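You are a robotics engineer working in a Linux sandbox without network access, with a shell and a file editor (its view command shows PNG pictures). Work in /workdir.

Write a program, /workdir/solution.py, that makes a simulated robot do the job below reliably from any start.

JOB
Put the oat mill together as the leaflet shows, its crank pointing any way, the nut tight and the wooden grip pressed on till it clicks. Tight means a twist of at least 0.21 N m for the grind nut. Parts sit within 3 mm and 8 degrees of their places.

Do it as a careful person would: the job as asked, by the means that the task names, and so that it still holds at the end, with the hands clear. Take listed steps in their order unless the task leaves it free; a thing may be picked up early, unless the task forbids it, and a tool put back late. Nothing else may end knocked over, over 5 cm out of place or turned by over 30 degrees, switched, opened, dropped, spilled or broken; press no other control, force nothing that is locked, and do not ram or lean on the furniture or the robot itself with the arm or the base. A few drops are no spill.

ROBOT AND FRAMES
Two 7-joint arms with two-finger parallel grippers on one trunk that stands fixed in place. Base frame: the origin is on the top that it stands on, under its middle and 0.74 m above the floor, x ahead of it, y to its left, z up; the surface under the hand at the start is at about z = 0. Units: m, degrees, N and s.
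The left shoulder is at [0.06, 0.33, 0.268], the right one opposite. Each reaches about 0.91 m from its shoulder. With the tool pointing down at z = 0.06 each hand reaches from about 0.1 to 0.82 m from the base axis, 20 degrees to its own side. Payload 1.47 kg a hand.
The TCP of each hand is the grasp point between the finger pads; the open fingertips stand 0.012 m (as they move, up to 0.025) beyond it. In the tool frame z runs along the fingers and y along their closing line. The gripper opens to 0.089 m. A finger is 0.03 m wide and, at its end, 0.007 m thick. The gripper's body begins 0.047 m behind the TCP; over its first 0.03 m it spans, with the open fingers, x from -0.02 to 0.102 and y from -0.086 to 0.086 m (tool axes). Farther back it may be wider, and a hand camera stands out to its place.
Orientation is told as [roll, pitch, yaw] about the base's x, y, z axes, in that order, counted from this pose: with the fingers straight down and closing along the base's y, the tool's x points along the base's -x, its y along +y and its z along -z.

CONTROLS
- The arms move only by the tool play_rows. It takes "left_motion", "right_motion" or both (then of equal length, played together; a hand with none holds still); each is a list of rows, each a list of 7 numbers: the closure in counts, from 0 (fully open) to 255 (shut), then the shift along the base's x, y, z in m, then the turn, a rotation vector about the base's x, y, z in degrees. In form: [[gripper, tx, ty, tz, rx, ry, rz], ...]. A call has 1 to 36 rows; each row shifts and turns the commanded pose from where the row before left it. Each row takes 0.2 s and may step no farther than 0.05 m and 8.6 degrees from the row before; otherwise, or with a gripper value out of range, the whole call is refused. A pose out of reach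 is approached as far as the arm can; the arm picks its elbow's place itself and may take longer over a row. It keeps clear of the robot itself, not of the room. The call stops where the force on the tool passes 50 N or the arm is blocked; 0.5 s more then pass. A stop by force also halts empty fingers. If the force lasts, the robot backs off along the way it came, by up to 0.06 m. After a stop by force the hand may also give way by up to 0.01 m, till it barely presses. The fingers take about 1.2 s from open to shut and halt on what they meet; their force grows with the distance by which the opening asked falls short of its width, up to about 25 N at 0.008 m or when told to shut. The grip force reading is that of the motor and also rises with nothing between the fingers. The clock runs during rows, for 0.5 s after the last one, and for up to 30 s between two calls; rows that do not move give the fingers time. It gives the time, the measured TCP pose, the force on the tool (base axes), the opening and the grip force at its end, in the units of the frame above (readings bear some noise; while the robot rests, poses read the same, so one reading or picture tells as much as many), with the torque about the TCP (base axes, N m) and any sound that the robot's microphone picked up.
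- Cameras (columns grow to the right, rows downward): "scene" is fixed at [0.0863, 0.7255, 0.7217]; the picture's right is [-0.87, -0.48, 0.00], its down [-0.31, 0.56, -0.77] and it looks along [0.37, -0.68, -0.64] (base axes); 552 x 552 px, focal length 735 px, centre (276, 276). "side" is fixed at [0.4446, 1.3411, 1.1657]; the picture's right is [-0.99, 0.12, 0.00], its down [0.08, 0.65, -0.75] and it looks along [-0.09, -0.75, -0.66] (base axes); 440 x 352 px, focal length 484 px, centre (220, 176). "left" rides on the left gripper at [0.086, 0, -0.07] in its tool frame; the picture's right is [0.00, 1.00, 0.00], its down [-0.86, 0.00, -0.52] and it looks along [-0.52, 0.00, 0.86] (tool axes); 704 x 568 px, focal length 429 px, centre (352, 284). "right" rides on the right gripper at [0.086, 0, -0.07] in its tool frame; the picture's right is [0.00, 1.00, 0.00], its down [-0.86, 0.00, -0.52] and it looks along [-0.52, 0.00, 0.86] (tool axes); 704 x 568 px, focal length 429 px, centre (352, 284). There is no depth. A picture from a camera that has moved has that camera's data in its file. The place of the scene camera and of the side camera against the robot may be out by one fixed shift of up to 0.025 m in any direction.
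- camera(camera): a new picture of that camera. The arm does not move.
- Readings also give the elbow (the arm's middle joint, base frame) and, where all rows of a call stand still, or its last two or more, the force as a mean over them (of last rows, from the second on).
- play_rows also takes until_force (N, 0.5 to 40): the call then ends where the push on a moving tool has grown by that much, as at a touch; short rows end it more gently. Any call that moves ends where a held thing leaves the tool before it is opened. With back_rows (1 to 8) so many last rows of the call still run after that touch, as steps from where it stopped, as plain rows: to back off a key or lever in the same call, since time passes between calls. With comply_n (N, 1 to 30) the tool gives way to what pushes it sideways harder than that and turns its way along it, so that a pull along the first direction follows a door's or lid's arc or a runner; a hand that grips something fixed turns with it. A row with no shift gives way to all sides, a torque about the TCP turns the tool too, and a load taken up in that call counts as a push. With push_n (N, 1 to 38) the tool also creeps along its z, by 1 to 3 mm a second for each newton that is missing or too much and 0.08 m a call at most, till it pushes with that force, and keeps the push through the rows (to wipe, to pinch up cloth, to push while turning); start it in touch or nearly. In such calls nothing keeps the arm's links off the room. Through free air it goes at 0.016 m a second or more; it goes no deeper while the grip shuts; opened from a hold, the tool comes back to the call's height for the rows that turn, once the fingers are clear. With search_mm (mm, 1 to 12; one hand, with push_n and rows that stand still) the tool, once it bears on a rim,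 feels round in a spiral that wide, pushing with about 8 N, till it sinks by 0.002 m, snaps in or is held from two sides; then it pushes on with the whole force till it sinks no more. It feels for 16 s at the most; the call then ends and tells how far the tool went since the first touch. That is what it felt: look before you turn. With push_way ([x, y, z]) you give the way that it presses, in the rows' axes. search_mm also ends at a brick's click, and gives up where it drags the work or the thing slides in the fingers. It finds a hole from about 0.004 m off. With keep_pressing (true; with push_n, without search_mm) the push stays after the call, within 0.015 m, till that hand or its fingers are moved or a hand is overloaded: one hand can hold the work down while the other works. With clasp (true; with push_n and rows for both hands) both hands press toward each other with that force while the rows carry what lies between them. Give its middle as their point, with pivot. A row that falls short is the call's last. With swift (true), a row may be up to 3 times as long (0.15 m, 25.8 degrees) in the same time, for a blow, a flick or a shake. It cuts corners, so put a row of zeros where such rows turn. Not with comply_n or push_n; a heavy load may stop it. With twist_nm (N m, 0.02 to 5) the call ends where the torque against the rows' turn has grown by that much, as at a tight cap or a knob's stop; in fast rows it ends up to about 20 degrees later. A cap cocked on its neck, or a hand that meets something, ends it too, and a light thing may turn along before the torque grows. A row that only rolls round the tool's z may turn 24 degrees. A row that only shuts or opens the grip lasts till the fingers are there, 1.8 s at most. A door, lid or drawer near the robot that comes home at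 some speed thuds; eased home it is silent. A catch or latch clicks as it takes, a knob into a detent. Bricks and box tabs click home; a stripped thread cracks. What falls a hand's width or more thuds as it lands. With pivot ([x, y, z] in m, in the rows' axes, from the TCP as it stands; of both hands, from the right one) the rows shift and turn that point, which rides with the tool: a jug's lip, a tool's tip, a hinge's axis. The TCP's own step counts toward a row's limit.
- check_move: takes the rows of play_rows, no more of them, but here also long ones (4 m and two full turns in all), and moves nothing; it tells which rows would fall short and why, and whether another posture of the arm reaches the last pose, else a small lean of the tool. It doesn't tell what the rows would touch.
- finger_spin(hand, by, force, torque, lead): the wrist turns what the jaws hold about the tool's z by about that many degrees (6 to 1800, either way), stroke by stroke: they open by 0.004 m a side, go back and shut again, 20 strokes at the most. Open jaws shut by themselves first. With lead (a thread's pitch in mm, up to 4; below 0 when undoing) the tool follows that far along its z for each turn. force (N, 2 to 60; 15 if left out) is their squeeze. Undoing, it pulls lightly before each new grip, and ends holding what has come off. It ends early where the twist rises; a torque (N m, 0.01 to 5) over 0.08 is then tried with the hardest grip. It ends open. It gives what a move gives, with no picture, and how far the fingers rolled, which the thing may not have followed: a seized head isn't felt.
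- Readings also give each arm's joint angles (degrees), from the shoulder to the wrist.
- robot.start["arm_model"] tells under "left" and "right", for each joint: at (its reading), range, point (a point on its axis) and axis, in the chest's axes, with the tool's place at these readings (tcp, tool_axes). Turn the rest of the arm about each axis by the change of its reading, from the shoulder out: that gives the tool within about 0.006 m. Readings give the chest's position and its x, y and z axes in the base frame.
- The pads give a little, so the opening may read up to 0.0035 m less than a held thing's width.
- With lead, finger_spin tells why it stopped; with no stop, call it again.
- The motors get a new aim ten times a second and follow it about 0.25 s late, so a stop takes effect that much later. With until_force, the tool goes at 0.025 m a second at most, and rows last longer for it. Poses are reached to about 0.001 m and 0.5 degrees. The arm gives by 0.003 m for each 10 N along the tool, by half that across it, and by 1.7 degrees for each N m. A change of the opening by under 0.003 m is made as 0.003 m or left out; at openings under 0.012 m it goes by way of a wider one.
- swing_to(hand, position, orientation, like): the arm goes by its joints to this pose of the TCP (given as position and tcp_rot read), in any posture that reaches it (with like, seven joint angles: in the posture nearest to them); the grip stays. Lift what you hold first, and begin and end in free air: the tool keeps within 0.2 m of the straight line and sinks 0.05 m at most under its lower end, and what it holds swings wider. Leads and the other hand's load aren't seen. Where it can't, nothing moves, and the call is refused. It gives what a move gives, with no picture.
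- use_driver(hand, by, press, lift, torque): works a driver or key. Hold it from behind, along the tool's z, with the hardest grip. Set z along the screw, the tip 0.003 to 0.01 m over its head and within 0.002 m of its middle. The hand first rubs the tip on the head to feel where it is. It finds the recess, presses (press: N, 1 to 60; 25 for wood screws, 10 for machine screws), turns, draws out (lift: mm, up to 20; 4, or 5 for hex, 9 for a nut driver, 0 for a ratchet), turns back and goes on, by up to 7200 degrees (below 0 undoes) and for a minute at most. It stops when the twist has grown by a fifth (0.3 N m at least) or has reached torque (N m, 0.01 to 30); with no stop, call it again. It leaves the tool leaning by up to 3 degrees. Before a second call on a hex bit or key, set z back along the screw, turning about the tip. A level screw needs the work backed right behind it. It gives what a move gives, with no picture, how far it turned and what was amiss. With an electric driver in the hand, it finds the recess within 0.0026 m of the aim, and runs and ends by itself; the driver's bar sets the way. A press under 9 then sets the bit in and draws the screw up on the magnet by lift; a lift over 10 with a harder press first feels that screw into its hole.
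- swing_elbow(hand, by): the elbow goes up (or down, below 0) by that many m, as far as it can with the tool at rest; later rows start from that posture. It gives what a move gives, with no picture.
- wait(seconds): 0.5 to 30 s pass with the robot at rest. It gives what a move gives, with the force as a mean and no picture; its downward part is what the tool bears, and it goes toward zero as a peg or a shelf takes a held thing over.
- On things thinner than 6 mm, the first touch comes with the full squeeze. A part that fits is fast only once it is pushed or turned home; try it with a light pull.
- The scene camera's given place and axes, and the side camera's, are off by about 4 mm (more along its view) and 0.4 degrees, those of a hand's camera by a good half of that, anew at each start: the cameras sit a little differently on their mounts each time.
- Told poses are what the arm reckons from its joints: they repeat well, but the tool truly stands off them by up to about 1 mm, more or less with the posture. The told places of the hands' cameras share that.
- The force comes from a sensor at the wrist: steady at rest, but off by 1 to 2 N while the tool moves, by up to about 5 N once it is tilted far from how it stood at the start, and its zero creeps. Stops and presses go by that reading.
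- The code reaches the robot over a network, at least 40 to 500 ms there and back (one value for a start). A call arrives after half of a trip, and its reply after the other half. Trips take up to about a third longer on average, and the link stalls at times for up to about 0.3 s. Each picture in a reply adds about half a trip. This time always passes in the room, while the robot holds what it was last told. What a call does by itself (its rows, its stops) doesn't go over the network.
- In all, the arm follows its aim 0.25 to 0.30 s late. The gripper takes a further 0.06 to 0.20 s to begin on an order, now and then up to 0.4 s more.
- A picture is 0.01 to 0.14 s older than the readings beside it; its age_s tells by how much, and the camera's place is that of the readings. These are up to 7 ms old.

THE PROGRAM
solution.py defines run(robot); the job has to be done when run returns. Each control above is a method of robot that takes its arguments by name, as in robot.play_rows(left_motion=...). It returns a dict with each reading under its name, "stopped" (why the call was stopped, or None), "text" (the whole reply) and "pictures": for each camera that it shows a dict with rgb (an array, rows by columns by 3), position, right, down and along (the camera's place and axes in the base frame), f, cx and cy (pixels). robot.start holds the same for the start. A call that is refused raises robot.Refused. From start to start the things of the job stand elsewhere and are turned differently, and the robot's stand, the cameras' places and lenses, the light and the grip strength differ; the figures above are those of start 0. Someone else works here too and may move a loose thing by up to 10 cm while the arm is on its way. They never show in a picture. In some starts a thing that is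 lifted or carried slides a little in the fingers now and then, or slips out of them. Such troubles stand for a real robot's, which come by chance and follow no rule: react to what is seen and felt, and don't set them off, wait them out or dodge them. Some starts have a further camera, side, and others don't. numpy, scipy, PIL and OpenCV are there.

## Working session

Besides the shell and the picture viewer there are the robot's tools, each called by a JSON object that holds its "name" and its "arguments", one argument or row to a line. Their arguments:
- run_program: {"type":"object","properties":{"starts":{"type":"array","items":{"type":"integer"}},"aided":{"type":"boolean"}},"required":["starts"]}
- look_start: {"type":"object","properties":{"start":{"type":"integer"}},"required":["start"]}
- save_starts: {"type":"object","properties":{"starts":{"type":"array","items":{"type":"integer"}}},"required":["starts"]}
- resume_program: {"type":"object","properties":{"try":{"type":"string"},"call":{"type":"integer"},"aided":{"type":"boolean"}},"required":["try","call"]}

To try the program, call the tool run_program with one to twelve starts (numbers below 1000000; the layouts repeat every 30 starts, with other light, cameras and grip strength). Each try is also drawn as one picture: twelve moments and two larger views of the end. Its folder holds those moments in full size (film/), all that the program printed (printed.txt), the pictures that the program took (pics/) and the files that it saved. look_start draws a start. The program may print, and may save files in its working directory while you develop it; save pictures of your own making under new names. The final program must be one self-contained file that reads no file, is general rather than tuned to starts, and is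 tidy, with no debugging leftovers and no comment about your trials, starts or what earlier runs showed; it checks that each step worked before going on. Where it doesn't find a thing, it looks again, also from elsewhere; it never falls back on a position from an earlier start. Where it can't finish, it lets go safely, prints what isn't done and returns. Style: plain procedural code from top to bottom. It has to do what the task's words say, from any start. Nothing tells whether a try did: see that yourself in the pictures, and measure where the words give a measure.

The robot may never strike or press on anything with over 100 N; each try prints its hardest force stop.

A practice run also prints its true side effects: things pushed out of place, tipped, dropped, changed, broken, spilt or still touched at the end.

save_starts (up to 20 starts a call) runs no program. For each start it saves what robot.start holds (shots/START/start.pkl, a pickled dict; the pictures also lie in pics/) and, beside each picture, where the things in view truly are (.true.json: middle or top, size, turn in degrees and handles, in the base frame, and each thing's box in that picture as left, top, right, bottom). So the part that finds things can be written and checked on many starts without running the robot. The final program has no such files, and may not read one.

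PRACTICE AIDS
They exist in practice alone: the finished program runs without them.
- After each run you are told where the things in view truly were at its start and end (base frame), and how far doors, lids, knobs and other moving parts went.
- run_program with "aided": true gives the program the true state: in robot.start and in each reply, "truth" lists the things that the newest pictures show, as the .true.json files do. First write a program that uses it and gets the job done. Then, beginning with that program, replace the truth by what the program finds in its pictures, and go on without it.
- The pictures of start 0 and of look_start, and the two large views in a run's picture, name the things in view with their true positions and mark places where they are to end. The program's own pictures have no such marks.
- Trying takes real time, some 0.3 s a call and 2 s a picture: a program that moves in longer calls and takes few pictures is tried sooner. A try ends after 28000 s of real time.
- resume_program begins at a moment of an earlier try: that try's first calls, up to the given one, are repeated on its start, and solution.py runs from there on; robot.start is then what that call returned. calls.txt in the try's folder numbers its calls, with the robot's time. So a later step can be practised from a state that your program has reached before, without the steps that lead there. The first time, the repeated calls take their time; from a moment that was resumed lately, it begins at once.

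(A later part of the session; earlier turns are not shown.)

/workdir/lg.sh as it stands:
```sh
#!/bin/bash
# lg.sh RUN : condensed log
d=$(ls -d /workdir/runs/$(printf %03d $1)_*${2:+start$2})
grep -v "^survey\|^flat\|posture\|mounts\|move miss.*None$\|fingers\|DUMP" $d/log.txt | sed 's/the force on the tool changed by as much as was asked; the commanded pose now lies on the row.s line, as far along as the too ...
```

{"name": "run_program", "arguments": {
  "starts": [0,1,2,3,4,5,6,8],
  "aided": true
}}

```text
start 0: the program ran to its end; ended at 1061 s after 398 calls; force stops 0; side effects: none; picture: runs/026_start0/film.png
truly, at the start (base frame, m): mill stand middle [0.413, -0.018, 0.085], turned -164.0 degrees; flour pan middle [0.452, 0.319, 0.023], turned -166.0 degrees; grey bed stone middle [0.312, 0.207, 0.019], turned -100.0 degrees; square drive sleeve middle [0.468, -0.345, 0.044], turned -90.0 degrees; beige runner stone middle [0.244, 0.258, 0.016], turned -24.0 degrees; copper hopper middle [0.404, -0.252, 0.026], turned 166.0 degrees; black crank middle [0.468, -0.224, 0.033], turned -90.0 degrees; white collar middle [0.31, -0.204, 0.015], turned 120.0 degrees; grind nut middle [0.264, -0.322, 0.011], turned 150.0 degrees; wooden grip middle [0.494, -0.117, 0.013], turned 76.0 degrees; parts board middle [0.393, 0.263, 0.005], turned -100.0 degrees; oat mill leaflet middle [0.643, 0.0, 0.133], turned -90.0 degrees; parts board middle [0.393, -0.275, 0.013], turned -90.0 degrees; teal washcloth middle [0.355, -0.48, 0.023], its own corners [[0.35, -0.489, 0.003], [0.463, -0.502, 0.005], [0.404, -0.533, 0.036], [0.226, -0.507, 0.003]], 26% lying open
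truly, at the end (base frame, m): mill stand middle [0.413, -0.018, 0.085], turned -164.0 degrees; flour pan middle [0.414, -0.018, 0.031], turned 120.0 degrees; grey bed stone middle [0.414, -0.017, 0.065], turned -146.0 degrees; beige runner stone middle [0.414, -0.017, 0.085], turned 38.0 degrees; copper hopper middle [0.414, -0.018, 0.112], turned 131.0 degrees; black crank middle [0.433, -0.039, 0.14], turned -49.0 degrees; white collar middle [0.413, -0.017, 0.148], turned 120.0 degrees; grind nut middle [0.413, -0.018, 0.16], turned 2.0 degrees; wooden grip middle [0.458, -0.067, 0.151], turned -112.0 degrees; parts board middle [0.393, -0.275, 0.013], turned -90.0 degrees; teal washcloth middle [0.355, -0.48, 0.023], its own corners [[0.35, -0.489, 0.003], [0.463, -0.502, 0.005], [0.404, -0.533, 0.036], [0.226, -0.507, 0.003]], 26% lying open; parts board middle [0.393, 0.263, 0.005], turned -100.0 degrees
The oat mill is put together.

start 1: the program ran to its end; ended at 952 s after 387 calls; force stops 0; side effects: none; picture: runs/026_start1/film.png
truly, at the start (base frame, m): mill stand middle [0.216, -0.03, 0.085], turned 72.0 degrees; flour pan middle [0.339, 0.374, 0.023], turned 111.0 degrees; grey bed stone middle [0.18, 0.204, 0.019], turned -13.0 degrees; square drive sleeve middle [0.368, -0.345, 0.044], turned -90.0 degrees; beige runner stone middle [0.198, 0.3, 0.021], turned -80.0 degrees; copper hopper middle [0.288, -0.215, 0.026], turned -90.0 degrees; black crank middle [0.368, -0.224, 0.033], turned -90.0 degrees; white collar middle [0.101, -0.243, 0.005], turned 102.0 degrees; grind nut middle [0.19, -0.276, 0.018], turned 57.0 degrees; wooden grip middle [0.34, -0.424, 0.017], turned -107.0 degrees; oat mill leaflet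 middle [0.55, -0.03, 0.133], turned -90.0 degrees; parts board middle [0.293, -0.275, 0.013], turned -90.0 degrees; parts board middle [0.277, 0.283, 0.005], turned -80.0 degrees; teal washcloth middle [0.255, -0.48, 0.023], its own corners [[0.25, -0.489, 0.003], [0.363, -0.502, 0.005], [0.303, -0.533, 0.036], [0.126, -0.507, 0.003]], 26% lying open
truly, at the end (base frame, m): mill stand middle [0.216, -0.03, 0.085], turned 72.0 degrees; flour pan middle [0.216, -0.031, 0.031], turned -116.0 degrees; grey bed stone middle [0.216, -0.03, 0.065], turned 30.0 degrees; square drive sleeve middle [0.216, -0.03, 0.108], turned -21.0 degrees; beige runner stone middle [0.216, -0.03, 0.085], turned -109.0 degrees; copper hopper middle [0.215, -0.029, 0.112], turned -21.0 degrees; black crank middle [0.243, -0.04, 0.14], turned -21.0 degrees; white collar middle [0.216, -0.031, 0.148], turned 70.0 degrees; grind nut middle [0.216, -0.03, 0.16], turned -26.0 degrees; wooden grip middle [0.278, -0.054, 0.151], turned -54.0 degrees; parts board middle [0.293, -0.275, 0.013], turned -90.0 degrees; parts board middle [0.277, 0.283, 0.005], turned -80.0 degrees; teal washcloth middle [0.255, -0.48, 0.023], its own corners [[0.25, -0.489, 0.003], [0.363, -0.502, 0.005], [0.299, -0.535, 0.031], [0.126, -0.507, 0.003]], 27% lying open; oat mill leaflet middle [0.55, -0.03, 0.133], turned -90.0 degrees
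The oat mill is put together.

start 2: the program ran to its end; ended at 740 s after 305 calls; force stops 0; side effects: none; picture: runs/026_start2/film.png
truly, at the start (base frame, m): mill stand middle [0.352, -0.061, 0.085], turned -49.0 degrees; flour pan middle [0.483, 0.261, 0.023], turned -117.0 degrees; grey bed stone middle [0.234, 0.123, 0.009], turned 103.0 degrees; square drive sleeve middle [0.457, -0.453, 0.044], turned -93.0 degrees; beige runner stone middle [0.28, 0.233, 0.02], turned -17.0 degrees; copper hopper middle [0.392, -0.337, 0.026], turned -111.0 degrees; black crank middle [0.463, -0.332, 0.033], turned -93.0 degrees; white collar middle [0.311, -0.376, 0.015], turned -93.0 degrees; grind nut middle [0.272, -0.34, 0.018], turned 82.0 degrees; wooden grip middle [0.305, -0.43, 0.023], turned 26.0 degrees; parts board middle [0.386, -0.38, 0.013], turned -93.0 degrees; oat mill leaflet middle [0.643, -0.1, 0.133], turned -90.0 degrees; parts board middle [0.406, 0.191, 0.005], turned -89.0 degrees; teal washcloth middle [0.355, -0.58, 0.023], its own corners [[0.35, -0.589, 0.003], [0.463, -0.602, 0.005], [0.404, -0.633, 0.036], [0.226, -0.607, 0.003]], 26% lying open
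truly, at the end (base frame, m): mill stand middle [0.352, -0.061, 0.085], turned -49.0 degrees; flour pan middle [0.352, -0.06, 0.031], turned -177.0 degrees; grey bed stone middle [0.352, -0.061, 0.065], turned 74.0 degrees; square drive sleeve middle [0.352, -0.061, 0.108], turned -31.0 degrees; beige runner stone middle [0.352, -0.06, 0.085], turned 60.0 degrees; copper hopper middle [0.352, -0.061, 0.112], turned -31.0 degrees; black crank middle [0.377, -0.076, 0.14], turned -31.0 degrees; white collar middle [0.352, -0.061, 0.148], turned -65.0 degrees; grind nut middle [0.352, -0.061, 0.16], turned 7.0 degrees; wooden grip middle [0.409, -0.095, 0.151], turned 141.0 degrees; parts board middle [0.386, -0.38, 0.013], turned -93.0 degrees; parts board middle [0.406, 0.191, 0.005], turned -89.0 degrees; teal washcloth middle [0.355, -0.58, 0.023], its own corners [[0.35, -0.589, 0.003], [0.463, -0.602, 0.005], [0.404, -0.633, 0.036], [0.226, -0.607, 0.003]], 26% lying open
The oat mill is put together.

start 3: the program ran to its end; ended at 1012 s after 403 calls; force stops 0; side effects: none; picture: runs/026_start3/film.png
truly, at the start (base frame, m): mill stand middle [0.281, -0.06, 0.085], turned 17.0 degrees; flour pan middle [0.451, 0.335, 0.022], turned -103.0 degrees; grey bed stone middle [0.213, 0.131, 0.016], turned -128.0 degrees; square drive sleeve middle [0.418, -0.395, 0.044], turned -90.0 degrees; beige runner stone middle [0.246, 0.233, 0.021], turned -68.0 degrees; copper hopper middle [0.248, -0.43, 0.026], turned 173.0 degrees; black crank middle [0.418, -0.274, 0.033], turned -90.0 degrees; white collar middle [0.183, -0.327, 0.005], turned -125.0 degrees; grind nut middle [0.211, -0.243, 0.009], turned -106.0 degrees;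 wooden grip middle [0.347, -0.349, 0.023], turned 110.0 degrees; parts board middle [0.348, 0.218, 0.005], turned -93.0 degrees; parts board middle [0.343, -0.325, 0.013], turned -90.0 degrees; oat mill leaflet middle [0.601, -0.036, 0.133], turned -90.0 degrees; teal washcloth middle [0.305, -0.53, 0.023], its own corners [[0.3, -0.539, 0.003], [0.413, -0.552, 0.005], [0.354, -0.583, 0.036], [0.176, -0.557, 0.003]], 26% lying open
truly, at the end (base frame, m): mill stand middle [0.279, -0.062, 0.085], turned 15.0 degrees; flour pan middle [0.28, -0.062, 0.031], turned 164.0 degrees; grey bed stone middle [0.279, -0.062, 0.065], turned -84.0 degrees; square drive sleeve middle [0.279, -0.061, 0.107], turned -39.0 degrees; beige runner stone middle [0.279, -0.061, 0.085], turned -36.0 degrees; copper hopper middle [0.279, -0.061, 0.112], turned 141.0 degrees; black crank middle [0.302, -0.079, 0.14], turned -38.0 degrees; white collar middle [0.279, -0.062, 0.148], turned -98.0 degrees; grind nut middle [0.279, -0.062, 0.16], turned 85.0 degrees; wooden grip middle [0.331, -0.102, 0.151], turned 7.0 degrees; parts board middle [0.343, -0.325, 0.013], turned -90.0 degrees; parts board middle [0.348, 0.218, 0.005], turned -93.0 degrees; teal washcloth middle [0.305, -0.53, 0.023], its own corners [[0.3, -0.539, 0.003], [0.413, -0.552, 0.005], [0.354, -0.583, 0.036], [0.176, -0.557, 0.003]], 26% lying open
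The oat mill is put together.

start 4: the program ran to its end; ended at 900 s after 397 calls; force stops 0; side effects: none; picture: runs/026_start4/film.png
truly, at the start (base frame, m): mill stand middle [0.25, -0.053, 0.085], turned -165.0 degrees; flour pan middle [0.455, 0.273, 0.023], turned 52.0 degrees; grey bed stone middle [0.271, 0.168, 0.019], turned -170.0 degrees; square drive sleeve middle [0.418, -0.395, 0.044], turned -90.0 degrees; beige runner stone middle [0.185, 0.149, 0.011], turned 95.0 degrees; copper hopper middle [0.278, -0.24, 0.026], turned 108.0 degrees; black crank middle [0.418, -0.274, 0.033], turned -90.0 degrees; wooden grip middle [0.482, -0.225, 0.016], turned -15.0 degrees; oat mill leaflet middle [0.593, -0.05, 0.133], turned -90.0 degrees; parts board middle [0.343, -0.325, 0.013], turned -90.0 degrees; parts board middle [0.352, 0.225, 0.005], turned -94.0 degrees; teal washcloth middle [0.305, -0.53, 0.023], its own corners [[0.3, -0.539, 0.003], [0.413, -0.552, 0.005], [0.354, -0.583, 0.036], [0.176, -0.557, 0.003]], 26% lying open
truly, at the end (base frame, m): mill stand middle [0.25, -0.053, 0.085], turned -165.0 degrees; flour pan middle [0.25, -0.053, 0.031], turned 22.0 degrees; grey bed stone middle [0.25, -0.053, 0.065], turned 143.0 degrees; square drive sleeve middle [0.25, -0.053, 0.108], turned -31.0 degrees; beige runner stone middle [0.249, -0.053, 0.085], turned 150.0 degrees; copper hopper middle [0.249, -0.053, 0.112], turned 59.0 degrees; black crank middle [0.274, -0.069, 0.14], turned -32.0 degrees; white collar middle [0.249, -0.052, 0.148], turned 49.0 degrees; grind nut middle [0.25, -0.053, 0.16], turned -58.0 degrees; wooden grip middle [0.306, -0.088, 0.151], turned -98.0 degrees; parts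 board middle [0.343, -0.325, 0.013], turned -90.0 degrees; parts board middle [0.352, 0.225, 0.005], turned -94.0 degrees; teal washcloth middle [0.305, -0.53, 0.023], its own corners [[0.3, -0.539, 0.003], [0.413, -0.552, 0.005], [0.354, -0.583, 0.036], [0.176, -0.557, 0.003]], 26% lying open
The oat mill is put together.

start 5: the program ran to its end; ended at 894 s after 406 calls; force stops 0; side effects: none; picture: runs/026_start5/film.png
truly, at the start (base frame, m): mill stand middle [0.41, -0.021, 0.085], turned -158.0 degrees; flour pan middle [0.459, 0.356, 0.023], turned -33.0 degrees; grey bed stone middle [0.235, 0.23, 0.009], turned -134.0 degrees; square drive sleeve middle [0.468, -0.345, 0.044], turned -90.0 degrees; beige runner stone middle [0.318, 0.318, 0.021], turned -91.0 degrees; copper hopper middle [0.388, -0.215, 0.026], turned -90.0 degrees; black crank middle [0.468, -0.224, 0.033], turned -90.0 degrees; white collar middle [0.235, -0.227, 0.005], turned 10.0 degrees; grind nut middle [0.262, -0.316, 0.01], turned 40.0 degrees; wooden grip middle [0.417, -0.353, 0.023], turned -137.0 degrees; parts board middle [0.392, 0.286, 0.005], turned -91.0 degrees; oat mill leaflet middle [0.634, 0.017, 0.133], turned -91.0 degrees; parts board middle [0.393, -0.275, 0.013], turned -90.0 degrees; teal washcloth middle [0.355, -0.48, 0.023], its own corners [[0.35, -0.489, 0.003], [0.463, -0.502, 0.005], [0.404, -0.533, 0.036], [0.226, -0.507, 0.003]], 26% lying open
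truly, at the end (base frame, m): mill stand middle [0.41, -0.021, 0.085], turned -159.0 degrees; flour pan middle [0.41, -0.022, 0.031], turned -65.0 degrees; grey bed stone middle [0.41, -0.021, 0.065], turned -75.0 degrees; square drive sleeve middle [0.41, -0.021, 0.108], turned -39.0 degrees; beige runner stone middle [0.41, -0.021, 0.085], turned -129.0 degrees; copper hopper middle [0.411, -0.021, 0.112], turned -39.0 degrees; black crank middle [0.393, -0.044, 0.14], turned -129.0 degrees; wooden grip middle [0.369, -0.073, 0.151], turned 143.0 degrees; parts board middle [0.392, 0.286, 0.005], turned -91.0 degrees; parts board middle [0.393, -0.275, 0.013], turned -90.0 degrees; teal washcloth middle [0.355, -0.48, 0.023], its own corners [[0.35, -0.489, 0.003], [0.463, -0.502, 0.005], [0.404, -0.533, 0.036], [0.226, -0.507, 0.003]], 26% lying open
Mishap: the flour pan can't be put on with this hold
The oat mill is put together.

start 6: the program ran to its end; ended at 1515 s after 626 calls; force stops 0; side effects: none; picture: runs/026_start6/film.png
truly, at the start (base frame, m): mill stand middle [0.35, -0.059, 0.085], turned -88.0 degrees; flour pan middle [0.337, 0.344, 0.023], turned 96.0 degrees; grey bed stone middle [0.209, 0.146, 0.015], turned 157.0 degrees; square drive sleeve middle [0.418, -0.395, 0.044], turned -90.0 degrees; beige runner stone middle [0.186, 0.23, 0.011], turned 91.0 degrees; copper hopper middle [0.285, -0.236, 0.026], turned -47.0 degrees; black crank middle [0.418, -0.274, 0.033], turned -90.0 degrees; white collar middle [0.238, -0.353, 0.015], turned -136.0 degrees; grind nut middle [0.211, -0.286, 0.009], turned -126.0 degrees; wooden grip middle [0.292, -0.372, 0.023], turned -21.0 degrees; oat mill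 leaflet middle [0.589, -0.074, 0.133], turned -93.0 degrees; parts board middle [0.335, 0.242, 0.005], turned -83.0 degrees; parts board middle [0.343, -0.325, 0.013], turned -90.0 degrees; teal washcloth middle [0.305, -0.53, 0.023], its own corners [[0.3, -0.539, 0.003], [0.413, -0.552, 0.005], [0.354, -0.583, 0.036], [0.176, -0.557, 0.003]], 26% lying open
truly, at the end (base frame, m): mill stand middle [0.35, -0.059, 0.085], turned -88.0 degrees; flour pan middle [0.35, -0.059, 0.031], turned 6.0 degrees; grey bed stone middle [0.35, -0.059, 0.065], turned -143.0 degrees; square drive sleeve middle [0.35, -0.059, 0.107], turned -29.0 degrees; beige runner stone middle [0.351, -0.059, 0.085], turned 150.0 degrees; copper hopper middle [0.351, -0.059, 0.112], turned 60.0 degrees; black crank middle [0.375, -0.075, 0.14], turned -32.0 degrees; white collar middle [0.349, -0.06, 0.148], turned 147.0 degrees; grind nut middle [0.35, -0.059, 0.16], turned 141.0 degrees; wooden grip middle [0.406, -0.094, 0.151], turned 58.0 degrees; parts board middle [0.343, -0.325, 0.013], turned -90.0 degrees; parts board middle [0.335, 0.242, 0.005], turned -83.0 degrees; teal washcloth middle [0.305, -0.53, 0.023], its own corners [[0.3, -0.539, 0.003], [0.413, -0.552, 0.005], [0.354, -0.583, 0.036], [0.176, -0.557, 0.003]], 26% lying open; oat mill leaflet middle [0.589, -0.074, 0.133], turned -93.0 degrees
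Mishap: the flour pan can't be put on with this hold
The oat mill is put together.

start 8: the program ran to its end; ended at 1796 s after 909 calls; force stops 1, the hardest at 50 N; side effects: none; picture: runs/026_start8/film.png
truly, at the start (base frame, m): mill stand middle [0.201, -0.116, 0.085], turned -153.0 degrees; flour pan middle [0.347, 0.276, 0.023], turned -157.0 degrees; grey bed stone middle [0.206, 0.088, 0.019], turned 137.0 degrees; square drive sleeve middle [0.368, -0.445, 0.044], turned -90.0 degrees; beige runner stone middle [0.141, 0.224, 0.011], turned 131.0 degrees; copper hopper middle [0.298, -0.344, 0.026], turned 51.0 degrees; black crank middle [0.368, -0.324, 0.033], turned -90.0 degrees; white collar middle [0.167, -0.348, 0.011], turned 41.0 degrees; grind nut middle [0.213, -0.305, 0.018], turned -90.0 degrees; wooden grip middle [0.405, -0.435, 0.023], turned 46.0 degrees; teal washcloth middle [0.255, -0.58, 0.023], its own corners [[0.25, -0.589, 0.003], [0.363, -0.602, 0.005], [0.304, -0.633, 0.036], [0.126, -0.607, 0.003]], 26% lying open; parts board middle [0.293, -0.375, 0.013], turned -90.0 degrees; oat mill leaflet middle [0.542, -0.143, 0.133], turned -88.0 degrees; parts board middle [0.293, 0.175, 0.005], turned -90.0 degrees
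truly, at the end (base frame, m): mill stand middle [0.201, -0.115, 0.085], turned -153.0 degrees; flour pan middle [0.202, -0.116, 0.031], turned 16.0 degrees; grey bed stone middle [0.201, -0.115, 0.065], turned 137.0 degrees; square drive sleeve middle [0.201, -0.116, 0.108], turned -32.0 degrees; beige runner stone middle [0.201, -0.116, 0.085], turned 150.0 degrees; copper hopper middle [0.201, -0.116, 0.112], turned 149.0 degrees; black crank middle [0.226, -0.131, 0.141], turned -32.0 degrees; white collar middle [0.162, -0.347, 0.009], turned 31.0 degrees; grind nut middle [0.213, -0.305, 0.018], turned -90.0 degrees; wooden grip middle [0.407, -0.43, 0.023], turned 71.0 degrees; parts board middle [0.293, -0.375, 0.013], turned -90.0 degrees; parts board middle [0.293, 0.175, 0.005], turned -90.0 degrees; oat mill leaflet middle [0.542, -0.143, 0.133], turned -88.0 degrees; teal washcloth middle [0.255, -0.58, 0.023], its own corners [[0.25, -0.589, 0.003], [0.363, -0.602, 0.005], [0.304, -0.633, 0.036], [0.126, -0.607, 0.003]], 26% lying open
Mishap: the fingers can't get round the white collar
Stopped, as the white collar is not in its place. Not done: white collar, grind nut, wooden grip.
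```

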